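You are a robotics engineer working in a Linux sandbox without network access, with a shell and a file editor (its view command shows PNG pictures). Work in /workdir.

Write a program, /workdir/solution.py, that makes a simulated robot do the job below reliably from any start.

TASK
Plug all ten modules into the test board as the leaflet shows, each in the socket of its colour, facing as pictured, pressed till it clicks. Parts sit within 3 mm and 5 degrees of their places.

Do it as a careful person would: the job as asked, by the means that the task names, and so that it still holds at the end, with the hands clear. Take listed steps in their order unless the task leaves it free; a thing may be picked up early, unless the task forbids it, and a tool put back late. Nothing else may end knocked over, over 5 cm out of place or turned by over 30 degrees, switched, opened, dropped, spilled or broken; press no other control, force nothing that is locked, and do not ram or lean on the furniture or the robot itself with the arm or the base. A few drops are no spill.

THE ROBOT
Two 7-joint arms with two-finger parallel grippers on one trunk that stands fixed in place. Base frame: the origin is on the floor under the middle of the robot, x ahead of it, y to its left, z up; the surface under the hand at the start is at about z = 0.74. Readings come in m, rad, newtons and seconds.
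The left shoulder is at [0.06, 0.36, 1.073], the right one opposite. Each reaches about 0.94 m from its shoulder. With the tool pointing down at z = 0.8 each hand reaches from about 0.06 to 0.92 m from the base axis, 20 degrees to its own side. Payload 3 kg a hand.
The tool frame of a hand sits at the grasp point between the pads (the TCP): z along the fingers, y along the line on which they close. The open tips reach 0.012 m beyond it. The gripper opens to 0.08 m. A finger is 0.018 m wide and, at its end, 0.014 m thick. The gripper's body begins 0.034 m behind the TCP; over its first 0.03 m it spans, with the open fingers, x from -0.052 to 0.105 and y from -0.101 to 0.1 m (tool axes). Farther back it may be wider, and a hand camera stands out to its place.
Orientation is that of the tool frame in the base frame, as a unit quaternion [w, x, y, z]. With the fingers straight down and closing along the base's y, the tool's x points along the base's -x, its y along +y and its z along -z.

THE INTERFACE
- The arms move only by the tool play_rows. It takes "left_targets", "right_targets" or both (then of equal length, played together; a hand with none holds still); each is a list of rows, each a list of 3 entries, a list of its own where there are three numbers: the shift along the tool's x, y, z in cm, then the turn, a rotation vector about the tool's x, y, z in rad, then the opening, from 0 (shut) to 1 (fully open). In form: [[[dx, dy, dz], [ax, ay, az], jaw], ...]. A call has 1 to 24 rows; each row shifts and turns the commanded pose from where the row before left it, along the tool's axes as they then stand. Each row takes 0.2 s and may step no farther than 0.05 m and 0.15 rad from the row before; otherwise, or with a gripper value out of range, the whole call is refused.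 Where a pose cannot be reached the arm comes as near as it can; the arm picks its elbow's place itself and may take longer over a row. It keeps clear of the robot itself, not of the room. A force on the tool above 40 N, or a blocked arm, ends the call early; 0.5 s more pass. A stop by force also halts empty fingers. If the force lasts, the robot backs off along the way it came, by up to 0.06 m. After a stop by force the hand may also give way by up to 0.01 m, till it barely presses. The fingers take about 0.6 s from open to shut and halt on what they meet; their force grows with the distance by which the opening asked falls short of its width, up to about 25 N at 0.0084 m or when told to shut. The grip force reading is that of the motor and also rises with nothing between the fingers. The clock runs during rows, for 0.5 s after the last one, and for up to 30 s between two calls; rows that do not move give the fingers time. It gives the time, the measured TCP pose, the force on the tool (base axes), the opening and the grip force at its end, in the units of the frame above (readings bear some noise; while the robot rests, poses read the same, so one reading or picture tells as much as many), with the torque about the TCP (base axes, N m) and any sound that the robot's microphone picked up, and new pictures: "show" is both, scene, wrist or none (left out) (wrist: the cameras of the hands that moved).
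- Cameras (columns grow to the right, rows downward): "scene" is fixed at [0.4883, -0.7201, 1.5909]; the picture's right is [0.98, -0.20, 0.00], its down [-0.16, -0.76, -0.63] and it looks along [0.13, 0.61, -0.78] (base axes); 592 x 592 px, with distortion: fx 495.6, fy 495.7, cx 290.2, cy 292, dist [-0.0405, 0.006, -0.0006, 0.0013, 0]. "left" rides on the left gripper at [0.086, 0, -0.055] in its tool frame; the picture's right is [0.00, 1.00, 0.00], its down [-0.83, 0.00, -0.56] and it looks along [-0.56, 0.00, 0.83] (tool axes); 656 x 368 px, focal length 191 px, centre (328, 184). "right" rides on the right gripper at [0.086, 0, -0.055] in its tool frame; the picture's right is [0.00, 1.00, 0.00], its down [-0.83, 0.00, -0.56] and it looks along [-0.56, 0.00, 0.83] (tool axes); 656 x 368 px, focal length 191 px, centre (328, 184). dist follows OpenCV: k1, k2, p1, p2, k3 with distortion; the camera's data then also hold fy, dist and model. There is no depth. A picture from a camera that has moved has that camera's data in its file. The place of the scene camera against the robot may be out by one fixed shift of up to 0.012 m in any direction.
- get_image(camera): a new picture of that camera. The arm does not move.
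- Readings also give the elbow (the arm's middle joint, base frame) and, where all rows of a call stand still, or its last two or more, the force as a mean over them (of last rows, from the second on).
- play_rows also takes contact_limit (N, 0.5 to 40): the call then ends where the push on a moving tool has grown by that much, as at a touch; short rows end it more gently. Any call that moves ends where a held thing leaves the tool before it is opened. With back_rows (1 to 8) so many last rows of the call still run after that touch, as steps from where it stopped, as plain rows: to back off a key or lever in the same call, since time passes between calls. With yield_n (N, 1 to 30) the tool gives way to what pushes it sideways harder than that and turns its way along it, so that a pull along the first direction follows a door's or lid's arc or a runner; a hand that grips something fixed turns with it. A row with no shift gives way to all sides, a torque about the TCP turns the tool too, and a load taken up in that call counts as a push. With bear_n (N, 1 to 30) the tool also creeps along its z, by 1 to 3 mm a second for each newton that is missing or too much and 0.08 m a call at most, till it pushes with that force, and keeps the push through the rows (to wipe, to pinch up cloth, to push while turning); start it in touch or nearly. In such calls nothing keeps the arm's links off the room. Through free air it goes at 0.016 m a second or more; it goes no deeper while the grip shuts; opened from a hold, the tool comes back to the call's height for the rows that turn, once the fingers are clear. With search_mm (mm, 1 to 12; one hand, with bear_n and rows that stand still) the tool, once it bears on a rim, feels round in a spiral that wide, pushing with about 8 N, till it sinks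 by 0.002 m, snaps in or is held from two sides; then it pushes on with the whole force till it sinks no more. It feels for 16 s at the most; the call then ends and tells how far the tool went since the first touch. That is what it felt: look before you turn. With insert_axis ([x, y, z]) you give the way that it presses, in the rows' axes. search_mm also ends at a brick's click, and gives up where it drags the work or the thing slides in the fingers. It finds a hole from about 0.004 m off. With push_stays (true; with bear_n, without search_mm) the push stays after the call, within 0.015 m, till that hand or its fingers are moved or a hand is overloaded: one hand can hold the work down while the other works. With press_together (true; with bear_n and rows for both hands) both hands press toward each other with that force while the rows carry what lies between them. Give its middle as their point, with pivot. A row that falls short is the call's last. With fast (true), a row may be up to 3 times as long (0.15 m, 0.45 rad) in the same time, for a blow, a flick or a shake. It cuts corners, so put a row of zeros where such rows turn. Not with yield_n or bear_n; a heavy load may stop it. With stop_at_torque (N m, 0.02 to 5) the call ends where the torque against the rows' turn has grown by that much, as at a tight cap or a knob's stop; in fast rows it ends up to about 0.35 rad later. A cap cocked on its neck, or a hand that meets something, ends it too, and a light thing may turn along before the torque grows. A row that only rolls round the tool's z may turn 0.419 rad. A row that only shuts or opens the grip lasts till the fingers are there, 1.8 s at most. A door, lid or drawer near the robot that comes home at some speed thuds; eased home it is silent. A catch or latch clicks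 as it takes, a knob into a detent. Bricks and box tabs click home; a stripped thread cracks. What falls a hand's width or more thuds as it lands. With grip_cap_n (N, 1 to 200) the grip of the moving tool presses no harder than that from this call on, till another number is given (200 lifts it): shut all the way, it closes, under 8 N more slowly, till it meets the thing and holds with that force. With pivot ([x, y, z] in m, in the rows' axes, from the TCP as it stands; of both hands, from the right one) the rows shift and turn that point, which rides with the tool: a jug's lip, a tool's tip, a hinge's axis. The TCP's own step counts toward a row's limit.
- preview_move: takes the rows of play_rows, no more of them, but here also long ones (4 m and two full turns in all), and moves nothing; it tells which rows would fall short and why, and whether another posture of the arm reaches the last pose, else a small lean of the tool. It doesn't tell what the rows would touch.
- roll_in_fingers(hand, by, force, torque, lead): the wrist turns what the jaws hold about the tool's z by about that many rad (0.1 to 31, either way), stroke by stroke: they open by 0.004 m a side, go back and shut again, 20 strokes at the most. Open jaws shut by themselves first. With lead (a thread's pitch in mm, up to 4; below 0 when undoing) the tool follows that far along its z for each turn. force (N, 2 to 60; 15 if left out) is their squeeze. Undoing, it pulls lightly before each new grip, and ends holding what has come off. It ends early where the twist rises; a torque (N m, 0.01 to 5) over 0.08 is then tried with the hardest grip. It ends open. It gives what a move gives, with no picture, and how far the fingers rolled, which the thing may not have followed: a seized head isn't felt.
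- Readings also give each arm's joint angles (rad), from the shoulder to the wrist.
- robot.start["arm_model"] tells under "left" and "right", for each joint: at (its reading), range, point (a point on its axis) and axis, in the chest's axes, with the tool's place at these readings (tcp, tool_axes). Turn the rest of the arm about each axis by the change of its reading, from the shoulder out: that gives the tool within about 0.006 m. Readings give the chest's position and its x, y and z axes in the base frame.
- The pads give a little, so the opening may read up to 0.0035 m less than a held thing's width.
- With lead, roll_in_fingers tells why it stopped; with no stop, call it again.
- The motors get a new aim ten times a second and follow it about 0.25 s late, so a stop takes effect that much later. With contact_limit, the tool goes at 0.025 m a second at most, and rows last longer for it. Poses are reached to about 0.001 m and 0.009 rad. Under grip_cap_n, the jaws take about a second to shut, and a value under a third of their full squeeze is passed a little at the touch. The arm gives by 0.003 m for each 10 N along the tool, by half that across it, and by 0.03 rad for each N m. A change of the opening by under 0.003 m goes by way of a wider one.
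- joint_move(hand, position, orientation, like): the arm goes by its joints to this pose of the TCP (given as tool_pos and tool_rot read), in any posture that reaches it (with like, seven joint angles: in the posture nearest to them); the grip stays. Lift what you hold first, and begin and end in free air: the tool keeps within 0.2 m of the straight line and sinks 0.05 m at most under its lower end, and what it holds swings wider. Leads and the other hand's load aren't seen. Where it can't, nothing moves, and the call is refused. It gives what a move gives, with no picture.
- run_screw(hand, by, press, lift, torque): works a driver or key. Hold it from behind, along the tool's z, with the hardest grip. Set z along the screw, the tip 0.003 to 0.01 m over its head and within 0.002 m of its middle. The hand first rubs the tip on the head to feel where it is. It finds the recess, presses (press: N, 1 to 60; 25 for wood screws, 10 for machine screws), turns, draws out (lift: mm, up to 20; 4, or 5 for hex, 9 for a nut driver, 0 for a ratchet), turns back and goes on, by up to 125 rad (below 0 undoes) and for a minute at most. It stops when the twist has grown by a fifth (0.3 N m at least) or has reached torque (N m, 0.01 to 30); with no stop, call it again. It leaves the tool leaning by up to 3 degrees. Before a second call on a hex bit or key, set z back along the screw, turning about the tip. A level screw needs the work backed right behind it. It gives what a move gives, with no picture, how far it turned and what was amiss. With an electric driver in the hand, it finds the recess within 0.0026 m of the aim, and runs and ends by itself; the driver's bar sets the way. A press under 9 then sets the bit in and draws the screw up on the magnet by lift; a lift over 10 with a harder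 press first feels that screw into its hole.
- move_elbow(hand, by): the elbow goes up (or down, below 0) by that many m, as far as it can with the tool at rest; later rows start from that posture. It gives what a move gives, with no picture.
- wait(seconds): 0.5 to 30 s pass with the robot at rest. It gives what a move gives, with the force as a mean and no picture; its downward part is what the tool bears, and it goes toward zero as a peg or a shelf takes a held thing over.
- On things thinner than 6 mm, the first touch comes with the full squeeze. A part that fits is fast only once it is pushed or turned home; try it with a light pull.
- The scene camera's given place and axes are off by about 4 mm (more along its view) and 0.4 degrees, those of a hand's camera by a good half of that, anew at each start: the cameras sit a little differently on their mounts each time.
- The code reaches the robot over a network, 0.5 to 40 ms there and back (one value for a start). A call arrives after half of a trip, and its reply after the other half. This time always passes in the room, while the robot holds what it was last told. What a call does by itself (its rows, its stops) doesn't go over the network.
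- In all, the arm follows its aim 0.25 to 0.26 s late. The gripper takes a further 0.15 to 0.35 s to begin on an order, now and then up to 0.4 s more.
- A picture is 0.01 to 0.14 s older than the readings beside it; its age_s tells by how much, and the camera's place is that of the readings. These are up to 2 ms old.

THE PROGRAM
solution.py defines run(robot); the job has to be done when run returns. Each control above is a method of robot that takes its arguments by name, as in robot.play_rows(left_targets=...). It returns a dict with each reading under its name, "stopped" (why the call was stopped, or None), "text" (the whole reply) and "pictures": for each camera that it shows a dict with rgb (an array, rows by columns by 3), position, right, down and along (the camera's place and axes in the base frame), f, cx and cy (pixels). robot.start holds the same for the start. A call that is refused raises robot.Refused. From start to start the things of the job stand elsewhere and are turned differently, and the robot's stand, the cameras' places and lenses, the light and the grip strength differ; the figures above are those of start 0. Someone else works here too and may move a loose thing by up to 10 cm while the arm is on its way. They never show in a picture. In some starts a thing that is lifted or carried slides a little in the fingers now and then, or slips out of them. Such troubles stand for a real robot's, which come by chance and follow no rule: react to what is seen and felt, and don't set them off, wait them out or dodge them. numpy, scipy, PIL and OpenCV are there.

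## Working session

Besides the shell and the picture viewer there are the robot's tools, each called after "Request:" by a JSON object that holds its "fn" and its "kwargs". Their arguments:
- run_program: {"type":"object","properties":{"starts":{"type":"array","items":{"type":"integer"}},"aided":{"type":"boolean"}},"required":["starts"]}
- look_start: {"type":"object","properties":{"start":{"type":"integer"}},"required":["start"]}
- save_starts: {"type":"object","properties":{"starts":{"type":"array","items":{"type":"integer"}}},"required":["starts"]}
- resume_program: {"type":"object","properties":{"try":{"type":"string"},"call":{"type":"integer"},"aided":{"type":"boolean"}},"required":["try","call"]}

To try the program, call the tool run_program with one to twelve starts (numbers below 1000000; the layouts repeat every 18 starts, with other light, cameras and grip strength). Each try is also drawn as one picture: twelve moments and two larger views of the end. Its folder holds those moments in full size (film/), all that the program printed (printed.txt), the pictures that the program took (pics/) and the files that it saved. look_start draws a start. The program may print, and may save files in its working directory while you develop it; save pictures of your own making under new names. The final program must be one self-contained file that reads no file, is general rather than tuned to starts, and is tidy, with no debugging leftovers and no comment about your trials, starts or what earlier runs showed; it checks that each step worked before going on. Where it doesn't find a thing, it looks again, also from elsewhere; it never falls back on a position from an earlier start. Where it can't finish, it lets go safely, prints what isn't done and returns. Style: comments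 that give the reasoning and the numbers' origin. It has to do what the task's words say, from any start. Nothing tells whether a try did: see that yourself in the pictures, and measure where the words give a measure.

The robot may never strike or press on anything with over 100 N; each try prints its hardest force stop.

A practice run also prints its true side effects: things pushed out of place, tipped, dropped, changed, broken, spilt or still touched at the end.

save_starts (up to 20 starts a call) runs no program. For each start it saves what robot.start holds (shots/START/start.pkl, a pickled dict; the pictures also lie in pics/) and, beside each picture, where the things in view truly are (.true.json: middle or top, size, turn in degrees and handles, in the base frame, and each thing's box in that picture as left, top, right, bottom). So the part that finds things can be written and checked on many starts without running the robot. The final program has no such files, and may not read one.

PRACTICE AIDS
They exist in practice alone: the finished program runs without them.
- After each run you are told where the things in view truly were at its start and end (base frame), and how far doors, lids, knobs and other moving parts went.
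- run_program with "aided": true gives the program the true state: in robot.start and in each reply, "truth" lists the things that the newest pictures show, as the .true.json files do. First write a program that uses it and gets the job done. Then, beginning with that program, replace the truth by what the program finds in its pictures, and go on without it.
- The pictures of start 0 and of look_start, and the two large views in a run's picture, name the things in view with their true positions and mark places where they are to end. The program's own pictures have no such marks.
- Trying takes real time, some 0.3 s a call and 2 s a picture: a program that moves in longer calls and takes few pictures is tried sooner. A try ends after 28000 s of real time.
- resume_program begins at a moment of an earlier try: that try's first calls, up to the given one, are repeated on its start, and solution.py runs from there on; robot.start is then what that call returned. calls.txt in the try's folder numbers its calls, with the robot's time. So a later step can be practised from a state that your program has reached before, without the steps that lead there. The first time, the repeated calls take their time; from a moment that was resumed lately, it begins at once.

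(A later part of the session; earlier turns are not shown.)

Request:
{"fn": "run_program", "kwargs": {"starts": [312,313,314,315,316,317], "aided": false}}

```text
start 312: the program ran to its end; ended at 1415 s after 761 calls; force stops 0; side effects: none; picture: runs/026_start312/film.png
truly, at the start (base frame, m): blue speed module middle [0.704, 0.397, 0.758], turned 177.0 degrees; blue speed module middle [0.513, -0.066, 0.758], turned 82.0 degrees; blue speed module middle [0.807, -0.004, 0.758], turned -114.0 degrees; blue speed module middle [0.547, 0.286, 0.764], turned -121.0 degrees; teal flight module middle [0.662, -0.199, 0.76], turned -103.0 degrees; beige satellite module middle [0.641, -0.058, 0.757], turned 71.0 degrees; white radio module middle [0.459, 0.133, 0.758], turned 39.0 degrees; purple video module middle [0.729, -0.059, 0.758], turned -141.0 degrees; black filter module middle [0.811, -0.052, 0.758], turned 89.0 degrees; yellow power plug middle [0.53, 0.006, 0.758], turned 110.0 degrees; module holder middle [0.615, -0.239, 0.748], turned -86.0 degrees; speed module holder middle [0.555, 0.291, 0.748], turned -92.0 degrees
truly, at the end (base frame, m): blue speed module middle [0.703, 0.02, 0.775], turned -90.0 degrees; blue speed module middle [0.703, 0.1, 0.775], turned -90.0 degrees; blue speed module middle [0.703, -0.02, 0.775], turned -90.0 degrees; blue speed module middle [0.703, 0.14, 0.775], turned -90.0 degrees; teal flight module middle [0.638, 0.06, 0.771], turned -90.0 degrees; beige satellite module middle [0.657, 0.128, 0.768], turned -90.0 degrees; white radio module middle [0.614, 0.128, 0.775], turned -90.0 degrees; purple video module middle [0.657, -0.008, 0.769], turned -90.0 degrees; black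 filter module middle [0.703, 0.06, 0.775], turned -89.0 degrees; yellow power plug middle [0.614, -0.008, 0.774], turned -90.0 degrees; speed module holder middle [0.555, 0.291, 0.748], turned -92.0 degrees; module holder middle [0.615, -0.239, 0.748], turned -86.0 degrees
blue module plugged
blue module plugged
blue module plugged
blue module plugged
black module plugged
teal module plugged
beige module plugged
purple module plugged
white module plugged
yellow module plugged
all ten modules are plugged

start 313: the program ran to its end; ended at 1638 s after 880 calls; force stops 0; side effects: none; picture: runs/026_start313/film.png
truly, at the start (base frame, m): blue speed module middle [0.448, -0.022, 0.758], turned 103.0 degrees; blue speed module middle [0.822, -0.096, 0.758], turned 84.0 degrees; blue speed module middle [0.505, 0.023, 0.758], turned 38.0 degrees; blue speed module middle [0.458, 0.229, 0.758], turned 91.0 degrees; teal flight module middle [0.507, -0.334, 0.754], turned 23.0 degrees; beige satellite module middle [0.828, -0.148, 0.751], turned -54.0 degrees; white radio module middle [0.709, 0.044, 0.749], turned 7.0 degrees; purple video module middle [0.534, -0.174, 0.752], turned -153.0 degrees; black filter module middle [0.609, -0.398, 0.764], turned -84.0 degrees; yellow power plug middle [0.794, -0.245, 0.758], turned -87.0 degrees; module holder middle [0.666, -0.363, 0.748], turned -89.0 degrees; speed module holder middle [0.64, 0.177, 0.748], turned -90.0 degrees
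truly, at the end (base frame, m): blue speed module middle [0.703, -0.17, 0.775], turned -90.0 degrees; blue speed module middle [0.703, -0.13, 0.775], turned -90.0 degrees; blue speed module middle [0.703, -0.01, 0.775], turned -90.0 degrees; blue speed module middle [0.703, -0.051, 0.775], turned -91.0 degrees; teal flight module middle [0.638, -0.09, 0.771], turned -89.0 degrees; beige satellite module middle [0.657, -0.022, 0.768], turned -90.0 degrees; white radio module middle [0.614, -0.022, 0.775], turned -90.0 degrees; purple video module middle [0.657, -0.158, 0.769], turned -90.0 degrees; black filter module middle [0.703, -0.09, 0.775], turned -83.0 degrees; yellow power plug middle [0.614, -0.158, 0.775], turned -90.0 degrees; module holder middle [0.666, -0.363, 0.748], turned -89.0 degrees; speed module holder middle [0.64, 0.177, 0.748], turned -90.0 degrees; green stock bin middle [0.98, 0.49, 0.775], turned -86.0 degrees
blue module plugged
blue module plugged
blue module plugged
blue module plugged
black module plugged
teal module plugged
beige module plugged
purple module plugged
white module plugged
yellow module plugged
all ten modules are plugged

start 314: the program ran to its end; ended at 1343 s after 716 calls; force stops 0; side effects: none; picture: runs/026_start314/film.png
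truly, at the start (base frame, m): blue speed module middle [0.657, 0.344, 0.764], turned 178.0 degrees; blue speed module middle [0.8, 0.381, 0.758], turned -2.0 degrees; blue speed module middle [0.48, 0.261, 0.758], turned -161.0 degrees; blue speed module middle [0.795, 0.101, 0.758], turned 54.0 degrees; teal flight module middle [0.677, -0.215, 0.76], turned -15.0 degrees; beige satellite module middle [0.678, 0.172, 0.756], turned 136.0 degrees; white radio module middle [0.752, -0.281, 0.764], turned 141.0 degrees; purple video module middle [0.513, -0.019, 0.752], turned 162.0 degrees; black filter module middle [0.533, -0.197, 0.764], turned 30.0 degrees; yellow power plug middle [0.738, -0.114, 0.764], turned 54.0 degrees; speed module holder middle [0.639, 0.322, 0.748], turned -95.0 degrees; module holder middle [0.645, -0.214, 0.748], turned -79.0 degrees; leaflet middle [0.979, 0.006, 0.873], turned -91.0 degrees
truly, at the end (base frame, m): blue speed module middle [0.703, 0.1, 0.775], turned -90.0 degrees; blue speed module middle [0.703, -0.02, 0.775], turned -90.0 degrees; blue speed module middle [0.703, 0.14, 0.775], turned -90.0 degrees; blue speed module middle [0.703, 0.02, 0.775], turned -90.0 degrees; teal flight module middle [0.638, 0.06, 0.771], turned -90.0 degrees; beige satellite module middle [0.657, 0.128, 0.768], turned -90.0 degrees; white radio module middle [0.614, 0.128, 0.775], turned -90.0 degrees; purple video module middle [0.657, -0.008, 0.769], turned -90.0 degrees; black filter module middle [0.703, 0.06, 0.775], turned -90.0 degrees; yellow power plug middle [0.614, -0.008, 0.775], turned -90.0 degrees; speed module holder middle [0.639, 0.322, 0.748], turned -95.0 degrees; module holder middle [0.645, -0.214, 0.748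], turned -79.0 degrees
blue module plugged
blue module plugged
blue module plugged
blue module plugged
black module plugged
teal module plugged
beige module plugged
purple module plugged
white module plugged
yellow module plugged
all ten modules are plugged

start 315: the program ran to its end; ended at 1449 s after 771 calls; force stops 0; side effects: none; picture: runs/026_start315/film.png
truly, at the start (base frame, m): blue speed module middle [0.592, 0.19, 0.758], turned 41.0 degrees; blue speed module middle [0.826, 0.177, 0.758], turned 85.0 degrees; blue speed module middle [0.805, 0.336, 0.758], turned -166.0 degrees; blue speed module middle [0.652, 0.478, 0.758], turned -12.0 degrees; teal flight module middle [0.667, -0.09, 0.754], turned 178.0 degrees; beige satellite module middle [0.571, 0.001, 0.751], turned -41.0 degrees; white radio module middle [0.855, 0.104, 0.758], turned -125.0 degrees; purple video module middle [0.834, -0.042, 0.752], turned -9.0 degrees; black filter module middle [0.724, -0.229, 0.754], turned 74.0 degrees; yellow power plug middle [0.773, -0.197, 0.764], turned 171.0 degrees; module holder middle [0.737, -0.242, 0.748], turned -102.0 degrees; speed module holder middle [0.69, 0.327, 0.748], turned -90.0 degrees
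truly, at the end (base frame, m): blue speed module middle [0.753, 0.14, 0.775], turned -90.0 degrees; blue speed module middle [0.753, -0.02, 0.775], turned -90.0 degrees; blue speed module middle [0.753, 0.02, 0.775], turned -90.0 degrees; blue speed module middle [0.753, 0.1, 0.775], turned -90.0 degrees; teal flight module middle [0.688, 0.06, 0.771], turned -90.0 degrees; beige satellite module middle [0.707, 0.128, 0.768], turned -90.0 degrees; white radio module middle [0.664, 0.128, 0.775], turned -90.0 degrees; purple video module middle [0.707, -0.008, 0.769], turned -89.0 degrees; black filter module middle [0.753, 0.06, 0.775], turned -89.0 degrees; yellow power plug middle [0.664, -0.008, 0.775], turned -90.0 degrees; speed module holder middle [0.69, 0.327, 0.748], turned -90.0 degrees; module holder middle [0.737, -0.242, 0.748], turned -102.0 degrees
blue module plugged
blue module plugged
blue module plugged
blue module plugged
black module plugged
teal module plugged
beige module plugged
purple module plugged
white module plugged
yellow module plugged
all ten modules are plugged

start 316: the program ran to its end; ended at 1787 s after 908 calls; force stops 0; side effects: none; picture: runs/026_start316/film.png
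truly, at the start (base frame, m): blue speed module middle [0.733, 0.17, 0.764], turned -34.0 degrees; blue speed module middle [0.851, -0.034, 0.758], turned -57.0 degrees; blue speed module middle [0.823, 0.354, 0.758], turned -88.0 degrees; blue speed module middle [0.833, 0.017, 0.758], turned 33.0 degrees; teal flight module middle [0.424, -0.267, 0.754], turned -114.0 degrees; beige satellite module middle [0.631, -0.081, 0.757], turned -173.0 degrees; white radio module middle [0.633, -0.413, 0.758], turned -107.0 degrees; purple video module middle [0.927, -0.323, 0.752], turned -132.0 degrees; black filter module middle [0.608, -0.147, 0.747], turned -46.0 degrees; yellow power plug middle [0.753, -0.219, 0.752], turned -83.0 degrees; speed module holder middle [0.728, 0.194, 0.748], turned -86.0 degrees; module holder middle [0.713, -0.271, 0.748], turned -89.0 degrees
truly, at the end (base frame, m): blue speed module middle [0.753, 0.04, 0.775], turned -90.0 degrees; blue speed module middle [0.753, -0.12, 0.775], turned -90.0 degrees; blue speed module middle [0.753, 0.0, 0.775], turned -90.0 degrees; blue speed module middle [0.752, -0.08, 0.775], turned -90.0 degrees; teal flight module middle [0.688, -0.04, 0.771], turned -89.0 degrees; beige satellite module middle [0.707, 0.028, 0.768], turned -90.0 degrees; white radio module middle [0.664, 0.028, 0.775], turned -90.0 degrees; purple video module middle [0.707, -0.108, 0.769], turned -90.0 degrees; black filter module middle [0.753, -0.04, 0.775], turned -90.0 degrees; yellow power plug middle [0.664, -0.108, 0.775], turned -90.0 degrees; module holder middle [0.713, -0.271, 0.748], turned -89.0 degrees; speed module holder middle [0.728, 0.194, 0.748], turned -86.0 degrees
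setback: the black module is not where it was
setback: the purple module has left the fingers
setback: the black module is not where it was
setback: the black module is not where it was
setback: the black module is not where it was
blue module plugged
blue module plugged
blue module plugged
blue module plugged
black module plugged
teal module plugged
beige module plugged
purple module plugged
white module plugged
yellow module plugged
all ten modules are plugged

start 317: the program ran to its end; ended at 1929 s after 999 calls; force stops 0; side effects: none; picture: runs/026_start317/film.png
truly, at the start (base frame, m): blue speed module middle [0.766, 0.186, 0.746], turned 75.0 degrees; blue speed module middle [0.795, 0.3, 0.758], turned 144.0 degrees; blue speed module middle [0.786, 0.369, 0.758], turned -109.0 degrees; blue speed module middle [0.506, 0.357, 0.758], turned 90.0 degrees; teal flight module middle [0.478, 0.028, 0.754], turned 130.0 degrees; beige satellite module middle [0.375, 0.041, 0.751], turned -47.0 degrees; white radio module middle [0.567, 0.153, 0.758], turned -133.0 degrees; purple video module middle [0.553, 0.021, 0.752], turned -72.0 degrees; black filter module middle [0.741, -0.22, 0.764], turned 88.0 degrees; yellow power plug middle [0.478, 0.15, 0.758], turned -77.0 degrees; speed module holder middle [0.64, 0.377, 0.748], turned -90.0 degrees; module holder middle [0.694, -0.19, 0.748], turned -88.0 degrees
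truly, at the end (base frame, m): blue speed module middle [0.703, 0.15, 0.775], turned -90.0 degrees; blue speed module middle [0.703, 0.19, 0.775], turned -90.0 degrees; blue speed module middle [0.703, 0.07, 0.775], turned -90.0 degrees; blue speed module middle [0.703, 0.03, 0.775], turned -89.0 degrees; teal flight module middle [0.638, 0.11, 0.771], turned -90.0 degrees; beige satellite module middle [0.657, 0.178, 0.768], turned -90.0 degrees; white radio module middle [0.614, 0.178, 0.775], turned -90.0 degrees; purple video module middle [0.657, 0.042, 0.769], turned -90.0 degrees; black filter module middle [0.703, 0.11, 0.775], turned -90.0 degrees; yellow power plug middle [0.614, 0.042, 0.775], turned -90.0 degrees; speed module holder middle [0.64, 0.377, 0.748], turned -90.0 degrees; module holder middle [0.694, -0.19, 0.748], turned -88.0 degrees; leaflet middle [0.945, 0.218, 0.873], turned -89.0 degrees
blue module plugged
blue module plugged
setback: the blue module has left the fingers
setback: the blue module has left the fingers
setback: the blue module has left the fingers
blue module plugged
blue module plugged
black module plugged
teal module plugged
beige module plugged
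purple module plugged
white module plugged
yellow module plugged
all ten modules are plugged
```

```bash
cd /workdir && cat dev/picl.py dev/crops.py dev/offl.py dev/t293.py; ls runs/026_start313; cat runs/026_start313/printed.txt; head -5 runs/026_start313/calls.txt
```

```text
import json,glob,sys,re,numpy as np
run=sys.argv[1]; calls={int(l.split()[0]):float(l.split()[1]) for l in open(f'/workdir/runs/{run}/calls.txt') if l[0].isdigit()}
fs=sorted(glob.glob(f'/workdir/runs/{run}/pics/*.json'),key=lambda f:int(re.search(r'/(\d+)_',f[f.rindex('/'):]).group(1)))
gi=[(int(l.split()[0]),float(l.split()[1])) for l in open(f'/workdir/runs/{run}/calls.txt') if 'get_image' in l]
fs=[f for f in fs if '/000_' not in f]
print(len(fs),len(gi))
for k,(f,g) in enumerate(zip(fs,gi)):
    j=json.load(open(f)); p=np.array(j['position']); a=np.array(j['along'])
    if int(sys.argv[2])<=g[1]<=int(sys.argv[3]): print(k,f.split('/')[-1][:-5],g,p.round(3),(p+a*(0.76-p[2])/a[2]).round(3)[:2])
import json,sys,numpy as np,cv2
run=sys.argv[1]; P=np.array(eval(sys.argv[2])); out=[]
for n in sys.argv[3:]:
    import glob
    f=glob.glob(f'/workdir/runs/{run}/pics/{n}_*.png')[0]; j=json.load(open(f[:-3]+'json')); im=cv2.imread(f)
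    d=P-j['position']; u=j['f']*(d@j['right'])/(d@j['along'])+j['cx']; v=j['f']*(d@j['down'])/(d@j['along'])+j['cy']
    c=cv2.resize(cv2.getRectSubPix(im,(110,110),(float(u),float(v))),(275,275),interpolation=cv2.INTER_CUBIC); cv2.putText(c,n,(3,15),0,.5,(0,255,255)); out.append(c)
while len(out)%6: out.append(out[0]*0)
cv2.imwrite('/workdir/v.png',np.vstack([np.hstack(out[i:i+6]) for i in range(0,len(out),6)]))
"""Rebuilds views and calibration from a run folder of the final program."""
import json,glob,re,sys,types
exec(''.join(open(f).read() for f in sorted(glob.glob('/workdir/src/*.py'))))
class H:
    def __init__(s,side): s.side=side; s.mount,s.offset,s.balance=np.eye(4),np.zeros(3),np.ones(3)
    def read(s,n): return 0.08
def load(run):
    hands={s:H(s) for s in('left','right')}; V={}
    fs=sorted((int(f.split('/')[-1].split('_')[0]),f) for f in glob.glob(f'/workdir/runs/{run}/pics/*.json'))
    for n,f in fs:
        if n==0: continue
        j=json.load(open(f)); j['rgb']=cv2.imread(f[:-4]+'png')[...,::-1].copy(); V[n]=View(hands[f.split('_')[-1][:-5]],j)
    L=list(V.values()); sv=L[:14]
    for h in hands.values(): h.balance=white_balance([v for v in sv if v.hand is h])
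    b=Bench(); b.find_fixtures(sv); b.calibrate(L[:22],list(hands.values())); b.find_fixtures(L[:22])
    return b,V
def plug_all(b):
    b.modules=[]
    for k in KINDS:
        for so in k.sockets: m=Module(k,b.seat(so),True); m.socket=so; b.modules.append(m)
def measure(b,m,views):
    S=[b.sight(v,m.middle,m,3) for v in views]; seen=fit_edges(S,m.kind.shape,m.pose,FREE,(4,3,2,1.5)); off=inverse(m.pose)@seen
    return np.linalg.norm(carry(off,m.kind.middle[None])-m.kind.middle)/MM, np.degrees(turn_vector(off[:3,:3])), edge_support(S,m.kind.shape,seen)
from offl import *
b,V=load('023_start293'); plug_all(b); m=b.modules[-1]
for ids in ([643,646,650,653,657,660],[663,667,670,673],[678,681,685],[678,681,685,688,692],[778,781,785,788,792,795]):
    print(ids,[np.round(x,2) for x in measure(b,m,[V[i] for i in ids])])
calls.txt
film
film.png
pics
printed.txt
solution.py
blue module plugged
blue module plugged
blue module plugged
blue module plugged
black module plugged
teal module plugged
beige module plugged
purple module plugged
white module plugged
yellow module plugged
all ten modules are plugged
1 0.1 s preview_move
2 2.0 s play_rows
3 2.1 s preview_move
4 6.4 s play_rows
5 6.4 s get_image
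```

```bash
cd /workdir && wc -l src/* && cat src/f_job.py
```

```text
  151 src/a_geometry.py
  109 src/b_models.py
  538 src/c_vision.py
  218 src/d_hand.py
  434 src/e_plan.py
  414 src/f_job.py
 1864 total


# -------------------------------------------------------------------- the job

# Where a survey's camera goes (x, y to the hand's own side, yaw in degrees), 230 mm over the
# table. It looks ahead and down, so the last three look back on what the others see from afar.
SURVEY = [(0.42, 0.40, 0), (0.42, 0.13, 0), (0.71, 0.13, 0), (0.71, 0.40, 0),
          (0.87, 0.40, 180), (0.87, 0.13, 180), (0.60, 0.27, 180)]
CLOSE = 0.145  # from here a pixel is 0.76 mm, and the hand still clears the modules


class Stuck(Exception):
    """The job cannot be finished."""


class Job:
    """Takes one step at a time, each chosen from what is known then and checked afterwards."""

    def __init__(self, robot):
        self.hands = [Hand(robot, side) for side in ("left", "right")]
        self.bench = Bench()
        self.planner = Planner(self.bench, self.hands)
        self.out = list(self.hands)  # the hands that are not at home
        self.leads = []  # places to look at, since something went wrong there
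        self.doubted = None  # where a module was last missed, if nothing has been picked up since
        self.redone = []  # sockets whose modules have been taken out again
        self.surveys = 0  # since all modules were last accounted for, with the first
        self.misses = 0  # failed insertions in a row

    # Moving

    def park(self, but=None):
        for hand in [hand for hand in self.out if hand is not but]:
            self.travel(hand, [hand.home])
            hand.straighten(0.4)
            self.out.remove(hand)

    def turn_to(self, hand):
        """One hand works at a time; the other waits at home."""
        self.park(but=hand)
        self.out = [hand]

    def travel(self, hand, goals, relief=None):
        """Takes the hand above the first of the goals that it can get to, and gives that goal."""
        relief = relief or self.bench.relief()
        for goal in goals:
            path = route(hand, relief, hand.here(), goal)
            if path is not None and hand.can_follow(np.array([*path, goal])):
                if hand.play(path):
                    raise Setback(f"the {hand.side} arm was stopped on its way")
                return goal
        raise Setback(f"the {hand.side} arm finds no way")

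    def rise(self, hand):
        hand.feel_to(aloft(hand, hand.pose, CRUISE - 10 * MM), PULL)

    # Looking

    def look_at(self, place, count, earlier=(), hand=None, distance=CLOSE):
        """So many views of a place, each from another side."""
        if hand is None:  # in the middle either hand will do, so the one that is out stays
            hand = max(self.hands, key=lambda hand: hand.sign * place[1] + 0.1 * (hand in self.out))
        self.turn_to(hand)
        views, relief = list(earlier), self.bench.relief()
        for _ in range(count):
            self.travel(hand, self.planner.viewpoints(hand, relief, place, views, distance), relief)
            views.append(hand.look())
        return views

    def survey(self):
        """Looks over the whole table. Each further survey looks from other places."""
        bench, views = self.bench, []
        if self.surveys == 6:
            raise Stuck("not everything could be found")
        self.surveys += 1
        if self.surveys > 2:  # a module that was mistaken for another hides the one that is missing
            bench.modules = bench.plugged()
        for hand in self.hands:
            self.turn_to(hand)
            hand.opening, first = OPEN, len(views)
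            for x, y, yaw in SURVEY:
                dx, dy, twist = DICE.uniform(-1, 1, 3) * (0.04, 0.06, 35) * (self.surveys > 1)
                R = attitude((yaw + twist) * DEG)
                place = np.array([x - abs(dx), y * hand.sign + dy, TABLE + 0.23])
                with contextlib.suppress(Setback):
                    self.travel(hand, [pose(place - R @ LENS[:3, 3], R)])
                    views.append(hand.look())
            if len(views) == first:
                raise Setback(f"the {hand.side} arm could not look round")
            hand.balance = white_balance(views[first:])
        if not bench.shows(views):
            bench.find_fixtures(views)
            close = [view for hand in self.hands[::-1]
                     for view in self.look_at(bench.board[:3, 3] + 20 * MM * Z, 4, hand=hand, distance=0.16)]
            bench.calibrate(views + close, self.hands)
            bench.find_fixtures(views + close)
            if not bench.shows(views):
                bench.fixtures = []
                raise Setback("the board or a holder was not made out")
        self.explore(views)

    def explore(self, views):
        """Looks closely at whatever in these views has the colours of a missing module."""
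        bench = self.bench
        if not bench.missing():
            return
        spots = list(unexplained([bench.sight(view) for view in views], bench.missing(), bench.region))
        wanted = sum(len(bench.vacant(kind)) - len(bench.loose(kind)) for kind in bench.missing())
        known = len(bench.modules)
        for spot in sorted(spots[:wanted], key=lambda spot: -spot[1]) + spots[wanted:wanted + 2 + 2 * self.surveys]:
            if bench.missing() and all(np.hypot(*(m.middle - spot)[:2]) > 15 * MM for m in bench.modules[known:]):
                with contextlib.suppress(Setback):
                    self.recognise(self.look_at(spot, 3), spot, KINDS)

    def weigh(self, kind, sights, spot):
        """The evidence for this kind at the spot, with kind and pose. One that is not missing needs more."""
        matcher = Matcher(kind, sights)
        T = matcher.find(spot)
        return matcher.merit(T) * (1 if kind in self.bench.missing() else 0.6), kind, T

    def recognise(self, views, spot, kinds, expected=None):
        """Adds the module that these views show at the spot to the bench, and gives it, or None.

        An expected module lends its facing if the views leave that in doubt.
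        """
        bench, module = self.bench, None
        for _ in range(3):  # a neighbour may be found first; once known, it is left out
            sights = [bench.sight(view, spot) for view in views]
            merit, kind, T = max((self.weigh(kind, sights, spot) for kind in kinds), key=lambda entry: entry[0])
            middle = carry(T, kind.middle[None])[0]
            if merit < 230 or bench.knows(middle):
                break
            T, sure = Matcher(kind, sights).facing(T)
            like = apart(kind, T @ QUARTERS, expected.pose) if expected else np.inf
            if not sure and np.min(like) < 10 * MM:
                T, sure = fit_edges(sights, kind.shape, T @ QUARTERS[like.argmin()], FREE), expected.sure
            else:
                while not sure and len(views) < 5 and T[2, 2] > 0.7:  # lying, it is turned over first
                    views = self.look_at(middle, 1, views)
                    T, sure = Matcher(kind, [bench.sight(view, middle) for view in views]).facing(T)
            module = Module(kind, bench.rest(kind, T), sure)
            bench.modules.append(module)
            if np.hypot(*(middle - spot)[:2]) < 20 * MM or expected or not bench.missing():
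                break
        return module

    def follow_lead(self, spot):
        """Looks at a place where something went wrong.

        A module that someone has moved there may be in the way before it has been missed.
        """
        bench, views = self.bench, self.look_at(spot, 3)
        self.recognise(views, spot, KINDS)
        self.explore(views)
        near = bench.region & (np.linalg.norm((GRID - spot)[..., :2], axis=-1) < 0.1)
        kinds = [kind for kind in KINDS if bench.vacant(kind)]
        for other in unexplained([bench.sight(view) for view in views], kinds, near)[:2]:
            self.recognise(self.look_at(other, 3), other, kinds)

    def confirm(self, hand, module):
        """Looks whether someone has moved the module. A closer look at its place overrules this."""
        if self.doubted is None or np.linalg.norm(module.middle - self.doubted) > 3 * MM:
            sight = self.bench.sight(hand.look(), module.middle, module, margin=3)
            if not Matcher(module.kind, [sight]).confirms(module.pose):
                self.doubt(module, "is not where it was")

    def doubt(self, module, why):
        self.bench.modules.remove(module)
        self.leads.append(module.middle)
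        self.doubted = module.middle
        raise Setback(f"the {module.kind.name} module {why}")

    # Handling

    def pick(self, plan):
        """Grips the module and lifts it."""
        hand, module = plan.hand, plan.module
        goal = module.pose @ plan.grip
        # The fingers come down along the faces that they grip, from 10 mm over the module.
        up = square_to(Z, goal[:3, 1])
        gap = carry(module.pose, module.kind.hull)[:, 2].max() - carry(goal, finger_points(0, OPEN))[:, 2].min()
        hover = pose(up * (gap + 10 * MM) / up[2]) @ goal
        hand.opening = plan.opening
        self.travel(hand, [hover])
        hand.settle(hover)
        self.confirm(hand, module)
        if hand.settle(goal) < 3.5 * MM:  # the tips may brush what the module lies on
            hand.set_opening(0)
        slack = 3.5 if square(plan.grip) else 0.8 * plan.width  # mm; the pads give by that much
        if hand.opening or abs(hand.read("gripper_width") / MM - plan.width) > slack:
            self.planner.failed.append(goal)
            hand.set_opening(plan.opening)
            hand.feel_to(hover, PULL)
            self.doubt(module, "could not be gripped")
        self.bench.modules.remove(module)
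        missed = (inverse(goal) @ hand.pose)[:3, 3] * (1, 0, 1)  # along y the fingers centre it
        hand.load, hand.grip, self.doubted = module, plan.grip @ pose(missed), None
        if self.bench.in_socket(module):  # it has gone in askew, and the latch holds it
            hand.pull_out()
        if not hand.feel_to(raised(hand.pose, 12 * MM), PULL):
            self.planner.failed.append(goal)
            self.let_go(hand)
            self.bench.modules.append(module)
            self.doubt(module, "is caught")

    def bring(self, hand, places, gap):
        """Holds the module so far over the first of the places that it can, and gives that place."""
        place = self.travel(hand, [T @ hand.grip for T in places]) @ inverse(hand.grip)
        hand.settle(raised(place, gap) @ hand.grip)
        return place

    def let_go(self, hand):
        hand.load = None
        hand.set_opening(float(hand.read("gripper_width")) / MM + RELEASE)
        hand.feel_to(raised(hand.pose, 35 * MM), PULL)

    def put_down(self, hand):
        """Puts the module down on the open mat, and looks how it has come to rest."""
        module = hand.load
        module.pose = self.bring(hand, self.planner.berths(hand), 15 * MM)
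        hand.settle(raised(module.pose, 3 * MM) @ hand.grip)
        for depth in np.arange(2.5, -6, -0.7):  # short steps end gently
            if not hand.feel_to(raised(module.pose, depth * MM) @ hand.grip, 1.5):
                break
        self.let_go(hand)
        self.leads.append(module.middle)
        hand.opening = OPEN
        found = self.recognise(self.look_at(module.middle, 3), module.middle, [module.kind], module)
        if found:
            found.moved, found.judged = True, found.pose[2, 2] > 0.99
            self.leads.pop()

    def plug(self, hand, socket):
        """Presses the held module into the socket till it clicks."""
        module, seat = hand.load, self.bench.seat(socket)
        on_rim = raised(seat, RIM - SEAT) @ hand.grip
        for search in (4, 8):  # mm; the wider search is for a module that has slid in the fingers
            self.bring(hand, [seat], RIM - SEAT + 10 * MM)
            hand.settle(raised(on_rim, 1.5 * MM))
            if hand.pose[2, 3] - on_rim[2, 3] > 6 * MM:
                self.leads.append(seat[:3, 3])
                raise Setback(f"the {module.kind.name} module cannot be lowered onto its socket")
            if hand.push_in(search):
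                self.let_go(hand)
                module.pose, module.socket, self.misses = seat, socket, 0
                self.bench.modules.append(module)
                print(f"{module.kind.name} module plugged")
                return
            hand.pull_out()
        # The pin fits one way only, so a facing that was in doubt is now taken to be another.
        if not module.sure:
            hand.grip = QUARTERS[1 if np.ptp(module.kind.body[1, :2]) == 0 else 2] @ hand.grip
        module.sure = False
        self.misses += 1
        self.leads.append(seat[:3, 3])
        raise Setback(f"the {module.kind.name} module did not go in")

    # Deciding

    def carry_out(self, plans):
        """Does the best of the plans that the arm can follow. Tells whether there was one."""
        relief = self.bench.relief()
        for plan in sorted(plans, key=lambda plan: plan.cost)[:10]:
            hand, goals = plan.hand, [plan.module.pose @ plan.grip]
            self.turn_to(hand)
            goals += [self.bench.seat(plan.socket) @ plan.grip] if plan.socket else []
            starts = [hand.here(), hand.station(goals[0])]
            paths = [route(hand, relief, start, goal) for start, goal in zip(starts, goals)]
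            if all(path is not None for path in paths) and hand.can_follow(
                    *(np.array([*path, goal]) for path, goal in zip(paths, goals))):
                self.pick(plan)
                self.plug(hand, plan.socket) if plan.socket else self.put_down(hand)
                return True
        return False

    def move(self, module):
        """Takes the module to the open mat. Tells whether there was a way."""
        return self.carry_out(self.planner.move_plans(module)) or self.carry_out(self.planner.pinch_plans(module))

    def clear_round(self, place, but):
        """Moves a loose module away from near the place. Tells whether one could be moved."""
        near = [m for m in self.bench.loose()
                if m is not but and not m.moved and np.linalg.norm(m.middle - place) < 0.13]
        return any(self.move(module) for module in sorted(near, key=lambda m: np.linalg.norm(m.middle - place)))

    def judge(self, module):
        """Moves a module now if it could not be plugged in one go when its turn comes.

        Later the plugged modules, which stand higher than the loose ones, may be in the way.
        """
        module.judged, kind = True, module.kind
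        filled = [(earlier, socket) for earlier in KINDS[:KINDS.index(kind) + 1] for socket in earlier.sockets]
        if not self.planner.plug_plans(module, kind.sockets, filled):
            self.move(module)

    def plug_next(self, kind):
        """Plugs a module of this kind, or makes that easier."""
        modules, sockets = self.bench.loose(kind), self.bench.vacant(kind)
        if self.carry_out([plan for module in modules for plan in self.planner.plug_plans(module, sockets)]):
            return
        for module in modules:
            if (module.moved and self.clear_round(self.bench.seat(sockets[0])[:3, 3], module)
                    or self.move(module) or self.clear_round(module.middle, module)):
                return
        self.doubt(modules[0], "cannot be got at")

    def sits(self, module, views, limit):
        """Whether a plugged module's misfit is within the limit. In doubt, it is looked at again.

        One that sits badly counts as loose again, so that it is plugged anew, but only twice.
        """
        if self.misfit(module, views) < 0.7 * limit:
            return True
        if self.misfit(module, self.look_at(module.middle, 4, views)) < limit:
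            return True
        if self.redone.count(module.socket) < 2:
            self.redone.append(module.socket)
            self.doubt(module, "does not sit well in its socket")
        return False

    def misfit(self, module, views):
        sights = [self.bench.sight(view, module.middle, module, 3) for view in views]
        return Matcher(module.kind, sights).misfit(module.pose)

    def check(self, module):
        """Looks at a module that has just clicked in. The limit allows for a degree of error."""
        self.sits(module, self.look_at(module.middle, 3), 0.8)
        module.checked = True

    def inspect(self):
        """Looks at both halves of the board, whether later work has disturbed any module."""
        halves = carry(self.bench.board, np.array([(-50, 0, 35), (50, 0, 35)]) * MM)
        views = [view for half in halves for view in self.look_at(half, 3)]
        askew = [module.kind.name for module in self.bench.plugged() if not self.sits(module, views, 1)]
        if askew:
            raise Stuck(f"askew: {', '.join(askew)}")

    def step(self):
        """Does the next thing that is due. Tells whether the job is done."""
        bench = self.bench
        holding = [hand for hand in self.hands if hand.load]
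        due = [kind for kind in KINDS if bench.vacant(kind)]
        unchecked = [m for m in bench.plugged() if not m.checked]
        unjudged = [m for m in bench.loose() if not m.judged and bench.vacant(m.kind)]
        if not bench.missing():
            self.surveys = 1
        if holding:
            self.put_down(holding[0])
        elif unchecked:
            self.check(unchecked[0])
        elif self.leads:
            self.follow_lead(self.leads.pop())
        elif self.misses > 2:  # the board may have been moved
            self.misses = 0
            self.survey()
        elif not bench.fixtures or bench.missing() and (self.surveys < 2 or not bench.loose(due[0])):
            self.survey()
        elif unjudged:
            self.judge(unjudged[0])
        elif due:
            self.plug_next(due[0])
        else:
            self.inspect()
            return True
        return False

    def recover(self):
        """After a setback, notes where a module was lost and gets the hands off the table."""
        for hand in self.out:
            if hand.load and hand.empty():
                hand.load = None
                self.leads.append(np.r_[hand.pose[:2, 3], TABLE + 18 * MM])
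            self.rise(hand)
            if not hand.load:
                hand.set_opening(OPEN)
            hand.straighten(1.2)

    def work(self):
        setbacks, shaken = collections.Counter(), False
        for _ in range(160):  # a job without setbacks takes up to 50 steps
            try:
                if shaken:
                    shaken = False
                    self.recover()
                if self.step():
                    return
            except Setback as why:
                print(f"setback: {why}")
                shaken, key = True, (str(why), len(self.bench.plugged()))
                setbacks[key] += 1
                if setbacks[key] == 8:
                    raise Stuck(why) from None
        raise Stuck("too many setbacks")

    def leave(self):
        """Lets go of anything still held, as low as can be, and takes the hands home."""
        for hand in self.hands:
            if hand.load:
                with contextlib.suppress(Setback):
                    hand.feel_to(raised(hand.pose, TABLE - hand.pose[2, 3]))
                self.let_go(hand)
        with contextlib.suppress(Setback):
            self.park()


def run(robot):
    job = Job(robot)
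    try:
        job.work()
        print("all ten modules are plugged")
    except (Stuck, robot.Refused) as why:
        left = [kind.name for kind in KINDS for _ in job.bench.vacant(kind)]
        print(f"not finished ({why}); not plugged: {', '.join(left) or 'none'}")
    job.leave()
```

```bash
cd /workdir && cat src/a_geometry.py src/b_models.py
```

```text
"""Plugs ten modules into the test board, in the order and facing that the leaflet shows.

The hand cameras survey the table, and models of the board, the holders and the modules are fitted
to their pictures. A module is plugged in one go if it can be gripped from above; otherwise it is
first stood upright on the open mat. Each grip is checked by its width, each insertion by the
latch's click, and the whole board by a last look. After a setback the robot looks again.
"""
import collections
import contextlib
import functools
import itertools

import cv2
import numpy as np
from scipy import ndimage
from scipy.spatial import ConvexHull
from scipy.spatial.transform import Rotation

MM = 1e-3
DEG = np.pi / 180
X, Y, Z = np.eye(3)
TABLE = 0.740  # height of the mat, as felt with the finger tips


# ------------------------------------------------------------------ geometry

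def turn(vector):
    """Rotation matrix (or matrices) of a rotation vector."""
    return Rotation.from_rotvec(vector).as_matrix()


def turn_vector(matrix):
    return Rotation.from_matrix(matrix).as_rotvec()


def unit(v):
    return v / np.maximum(np.linalg.norm(v, axis=-1, keepdims=True), 1e-12)


def pose(position=(0, 0, 0), rotation=np.eye(3)):
    """A 4 x 4 pose; broadcasts over leading axes."""
    position, rotation = np.asarray(position, float), np.asarray(rotation)
    T = np.zeros(np.broadcast_shapes(position.shape[:-1], rotation.shape[:-2]) + (4, 4))
    T[..., :3, :3], T[..., :3, 3], T[..., 3, 3] = rotation, position, 1
    return T


def inverse(T):
    return np.linalg.inv(T)


def carry(T, points):
    """The points (n x 3) moved by the pose or poses T."""
    return points @ np.swapaxes(T[..., :3, :3], -1, -2) + T[..., None, :3, 3]


def spread(n):
    """n directions spread evenly over the sphere (Fibonacci spiral)."""
    z = 1 - (2 * np.arange(n) + 1) / n
    a = np.arange(n) * np.pi * (3 - 5 ** 0.5)
    return np.stack([np.sqrt(1 - z * z) * np.cos(a), np.sqrt(1 - z * z) * np.sin(a), z], 1)


class Solid:
    """A convex piece of one paint, given by its corners in mm."""

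    def __init__(self, paint, corners):
        self.paint = paint
        hull = ConvexHull(np.asarray(corners, float) * MM)
        self.corners = hull.points[hull.vertices]
        self.triangles, self.facing = hull.points[hull.simplices], hull.equations[:, :3]
        _, first = np.unique(np.round(self.facing, 4) + 0.0, axis=0, return_index=True)
        self.planes = hull.equations[first]
        self.edges = [(*np.delete(self.triangles[i], k, 0), self.facing[i], self.facing[j])
                      for i, around in enumerate(hull.neighbors) for k, j in enumerate(around)
                      if i < j and self.facing[i] @ self.facing[j] < 0.9999]


def box(paint, xs, ys, zs, bevel=0.0):
    """A box; a single number for a side means that length, centred on zero."""
    spans = np.array([(-s / 2, s / 2) if np.isscalar(s) else s for s in (xs, ys, zs)], float)
    middle, half = spans.mean(1), np.ptp(spans, axis=1) / 2
    return Solid(paint, [middle + np.array(sign) * (half - bevel * (1 - axis))
                         for sign in itertools.product((-1, 1), repeat=3) for axis in np.eye(3)])


def prism(paint, outline, zs):
    return Solid(paint, [(x, y, z) for x, y in outline for z in zs])


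def disc(paint, x, y, radius, zs, sides=12):
    a = (np.arange(sides) + 0.5) * 2 * np.pi / sides
    return prism(paint, zip(x + radius * np.cos(a), y + radius * np.sin(a)), zs)


def trapezoid(paint, front, back, depth, zs, x=0.0, y=0.0):
    return prism(paint, [(x + s * w / 2, y + d / 2) for s in (-1, 1)
                         for w, d in ((front, -depth), (back, depth))], zs)


class Shape:
    """Solids that move together, with points sampled along their edges."""

    def __init__(self, solids, step=1.0 * MM):
        self.solids = solids
        self.corners = np.vstack([s.corners for s in solids])
        self.planes = np.vstack([s.planes for s in solids]).astype(np.float32)
        self.first = np.cumsum([0] + [len(s.planes) for s in solids[:-1]])
        rows = []
        for k, solid in enumerate(solids):
            for a, b, left, right in solid.edges:
                length = np.linalg.norm(b - a)
                n = int(length / step + 0.7)
                rows += [(*(a + (b - a) * (i + 0.5) / n), *(b - a) / length, *left, *right, k)
                         for i in range(n)]
        rows = np.array(rows)
        # An edge buried in, or running on flush into, a solid of the same paint shows nothing.
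        paints = np.array([s.paint for s in solids])
        owner = rows[:, 12].astype(int)
        twins = (paints[owner, None] == paints) & (owner[:, None] != np.arange(len(solids)))
        rows = rows[~(twins & (self.gaps(rows[:, :3]) < 0.01 * MM)).any(1)]
        self.points, self.tangents, self.left, self.right = np.split(rows[:, :12], 4, axis=1)
        self.owner = rows[:, 12].astype(int)
        self.sharp = (self.left * self.right).sum(1) < 0.45

    def gaps(self, points):
        """About how far each point lies outside each solid (below zero: inside)."""
        heights = points.astype(np.float32) @ self.planes[:, :3].T + self.planes[:, 3]
        return np.maximum.reduceat(heights, self.first, axis=-1)

    def entries(self, starts, rays, shrink=0.0):
        """Where, in ray lengths, each ray enters each solid; infinite where it misses."""
        heights = starts.astype(np.float32) @ self.planes[:, :3].T + (self.planes[:, 3] + shrink)
        slopes = rays.astype(np.float32) @ self.planes[:, :3].T
        slopes[slopes == 0] = 1e-12
        t = -heights / slopes
        enter = np.maximum.reduceat(np.where(slopes < 0, t, 0), self.first, axis=-1)
        leave = np.minimum.reduceat(np.where(slopes > 0, t, np.inf), self.first, axis=-1)
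        return np.where(enter < leave, enter, np.inf)

    def hides(self, points, eye):
        """Whether the shape stands between each point and the eye."""
        return self.entries(points, eye - points, 0.02 * MM).min(-1) < 1

    def outline(self, eye):
        """Indices of the edge points that show from the eye: rims and sharp creases."""
        sight = eye - self.points
        left, right = (sight * self.left).sum(1) > 0, (sight * self.right).sum(1) > 0
        index = np.nonzero((left != right) | (left & self.sharp))[0]
        return index[~self.hides(self.points[index], eye)]


# -------------------------------------------------------------------- models
# Sizes are in mm, measured by fitting edges to hand camera pictures. A module's frame lies in
# the middle of its pin's foot, and when it is plugged its axes are the board's: x to the
# right, y away from the robot. Pins and sockets are trapezoids with the wide side in front.

def wire_loop():
    """The red loop on the power plug: five bends of a wire 4 mm thick."""
    bends = [(25, 0)] + [(29.6, a) for a in np.radians([0, 45, 90, 135, 180])] + [(25, np.pi)]
    u = np.radians(np.arange(22.5, 360, 45))
    radius = 4.5 + 2 * np.cos(u)
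    rings = [np.stack([radius * np.cos(a), 2 * np.sin(u), z + radius * np.sin(a)], 1)
             for z, a in bends]
    return [Solid("red", np.vstack(pair)) for pair in zip(rings, rings[1:])]


class Kind:
    """A kind of module: its looks, the part that can be gripped and its sockets."""

    def __init__(self, name, pin, body, sockets, housing, solids):
        self.name, self.pin, self.sockets, self.housing = name, pin, sockets, housing
        self.shape = Shape([trapezoid("pin", *pin, (0, 9))] + solids)
        self.hull = self.shape.corners[ConvexHull(self.shape.corners).vertices]
        self.paints = sorted({solid.paint for solid in self.shape.solids})
        width, depth, bottom, top = body
        self.body = np.array([[-width / 2, -depth / 2, bottom], [width / 2, depth / 2, top]]) * MM
        self.middle = self.body.mean(0)


# In the leaflet's order. The features stand where the leaflet has them.
KINDS = [
    Kind("blue", (22, 18, 5), (30, 12, 9, 36), [(-80, 42), (-40, 42), (40, 42), (80, 42)],
         (27.7, 12.3),
         [box("black", 30, 12, (9, 11)), box("black", 30, (1, 2.6), (11, 36)),
          box("blue", 28, (-6, 1), (13, 35))]
         + [box("black", (x - 2.8, x + 2.8), (2.6, 5), (z - 3.5, z + 3.5))
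            for x in (-9, 0, 9) for z in (19, 29)]),
    Kind("black", (9, 6, 6), (13.2, 13.2, 12, 36), [(0, 42)], (15.4, 13.6),
         [box("black", 16, 14, (9, 12)), disc("black", 0, 0, 6.6, (12, 35.5)),
          disc("white", 0, 0, 5.2, (35.5, 36)), box("stripe", 3.6, (-6.7, -6), (14, 34))]),
    Kind("teal", (27, 23.5, 8), (36, 36, 9, 28), [(0, -22.3)], (33.7, 14.1),
         [box("teal", 36, 36, (9, 28), 1.5), box("white", 6.3, (-6.4, 1.6), (28, 28.2)),
          prism("white", [(-8, 1.6), (8, 1.6), (0, 12)], (28, 28.2))]
         + [disc("black", x, y, 1.8, (28, 28.2), 8) for x in (-13.2, 13.2) for y in (-13.2, 13.2)]),
    Kind("beige", (14, 10, 7), (26, 26, 9, 22), [(-68, -3.6)], (19.9, 13.3),
         [box("metal", 26, 26, (9, 16)), box("beige", 24, 24, (16, 22), 0.7),
          box("white", 17, 17, (22, 22.1)), disc("metal", 0, -2.6, 1.3, (22.1, 22.5), 8)]),
    Kind("purple", (18, 14.5, 6.8), (32, 22, 9, 24), [(68, -3.7)], (24.4, 13.7),
         [box("purple", 32, 22, (9, 20)), disc("gold", 11.3, 0, 3, (20, 24))]
         + [box("purple", (-16, 6), (y - 0.8, y + 0.8), (20, 24)) for y in np.linspace(-10, 10, 7)]),
    Kind("white", (17, 13.5, 4.8), (28, 14, 9, 24), [(-68, -46.3)], (24, 11),
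         [box("white", 28, 14, (9, 24), 1), disc("gold", 9.5, 0, 2.4, (24, 26.5), 6),
          disc("black", 9.5, 0, 1.5, (26.5, 37), 8)]),
    Kind("yellow", (14.5, 11, 8), (21, 12, 9, 25), [(68, -46.3)], (21.2, 14.6),
         [box("yellow", 21, 12, (9, 25), 1)] + wire_loop()),
]

SEAT, RIM = 16.3 * MM, 24.6 * MM  # over the table: a plugged module's foot, a socket's rim


def board_shape():
    solids = [box("steel", 243, 163.4, (0, 5.8)), box("green", 200, 136, (14.4, 16))]
    for kind in KINDS:
        (w, d), (front, back, depth) = kind.housing, kind.pin
        for x, y in kind.sockets:
            solids += [box(kind.name, (x - w / 2, x + w / 2), (y - d / 2, y + d / 2), (16, 24.6)),
                       trapezoid("hole", front + 0.5, back + 0.4, depth + 0.4, (24.6, 24.7), x, y)]
    return Shape(solids, 2 * MM)


def holder_shape(size, pockets):
    solids = [box("grey", *size, (0, 6))]
    for x, y, w, d in pockets:
        solids += [box(paint, (x - w / 2 + wall, x + w / 2 - wall), (y - d / 2 + wall, y + d / 2 - wall), zs)
                   for paint, wall, zs in (("pocket", 0, (6, 16)), ("hole", 3, (16, 16.1)))]
    return Shape(solids, 2 * MM)


BOARD = board_shape()
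HOLDERS = [  # the larger one first, since the smaller one would also fit on it
    holder_shape((180, 250), [(-50, 75, 21.5, 14.5), (45, 95, 13.5, 16.5), (-50, -5, 24.5, 12.5),
                              (45, 5, 15.5, 34.5), (-50, -85, 14.5, 25.5), (45, -85, 22, 15.5)]),
    holder_shape((175, 180), [(-42.5, 45, 29.5, 12.5), (42.5, 45, 12.5, 29.5),
                              (-42.5, -45, 12.5, 29.5), (42.5, -45, 29.5, 12.5)]),
]
# The leaflet leans back by 30 degrees; its frame lies under the middle of its lower edge.
LEAFLET = Shape([Solid("paper", [(x, y, z) for x in (-210, 210)
                                 for y, z in ((0, 0), (0, 5), (150, 265), (193, 0))])], 5 * MM)


# The hand camera in the tool's frame; its axes are the picture's right, down and along.
LENS = pose((0.086, 0, -0.055), turn(-34 * DEG * Y) @ turn(90 * DEG * Z))


@functools.lru_cache(None)
def hand_shape(inner, outer):
    """The hand with its fingers anywhere between two openings (mm), in the tool's frame."""
    solids = [Solid("hand", [(x, y, z) for y in (-101, 101)
                             for x, z in ((-32, -34), (32, -34), (-52, -42), (-52, -90), (45, -90))]),
              Solid("hand", [(x, y, z) for y in (-25, 25)
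                             for x, z in ((30, -40), (70, -46), (99, -51), (106, -64), (30, -100))]),
              disc("hand", 0, 0, 62, (-260, -90), 8)]
    for side in (-1, 1):
        near, far = side * inner / 2, side * (outer / 2 + 14.5)
        solids += [box("hand", 18.4, sorted((near, far)), (-6, 12.3)),
                   Solid("hand", [(s * x, y, z) for s in (-1, 1) for x, y, z in (
                       (9.5, near + side * 9, -4), (9.5, far, -4),
                       (13, near + side * 9, -34), (13, far + side * 18, -34))])]
    return Shape(solids, 3 * MM)
```

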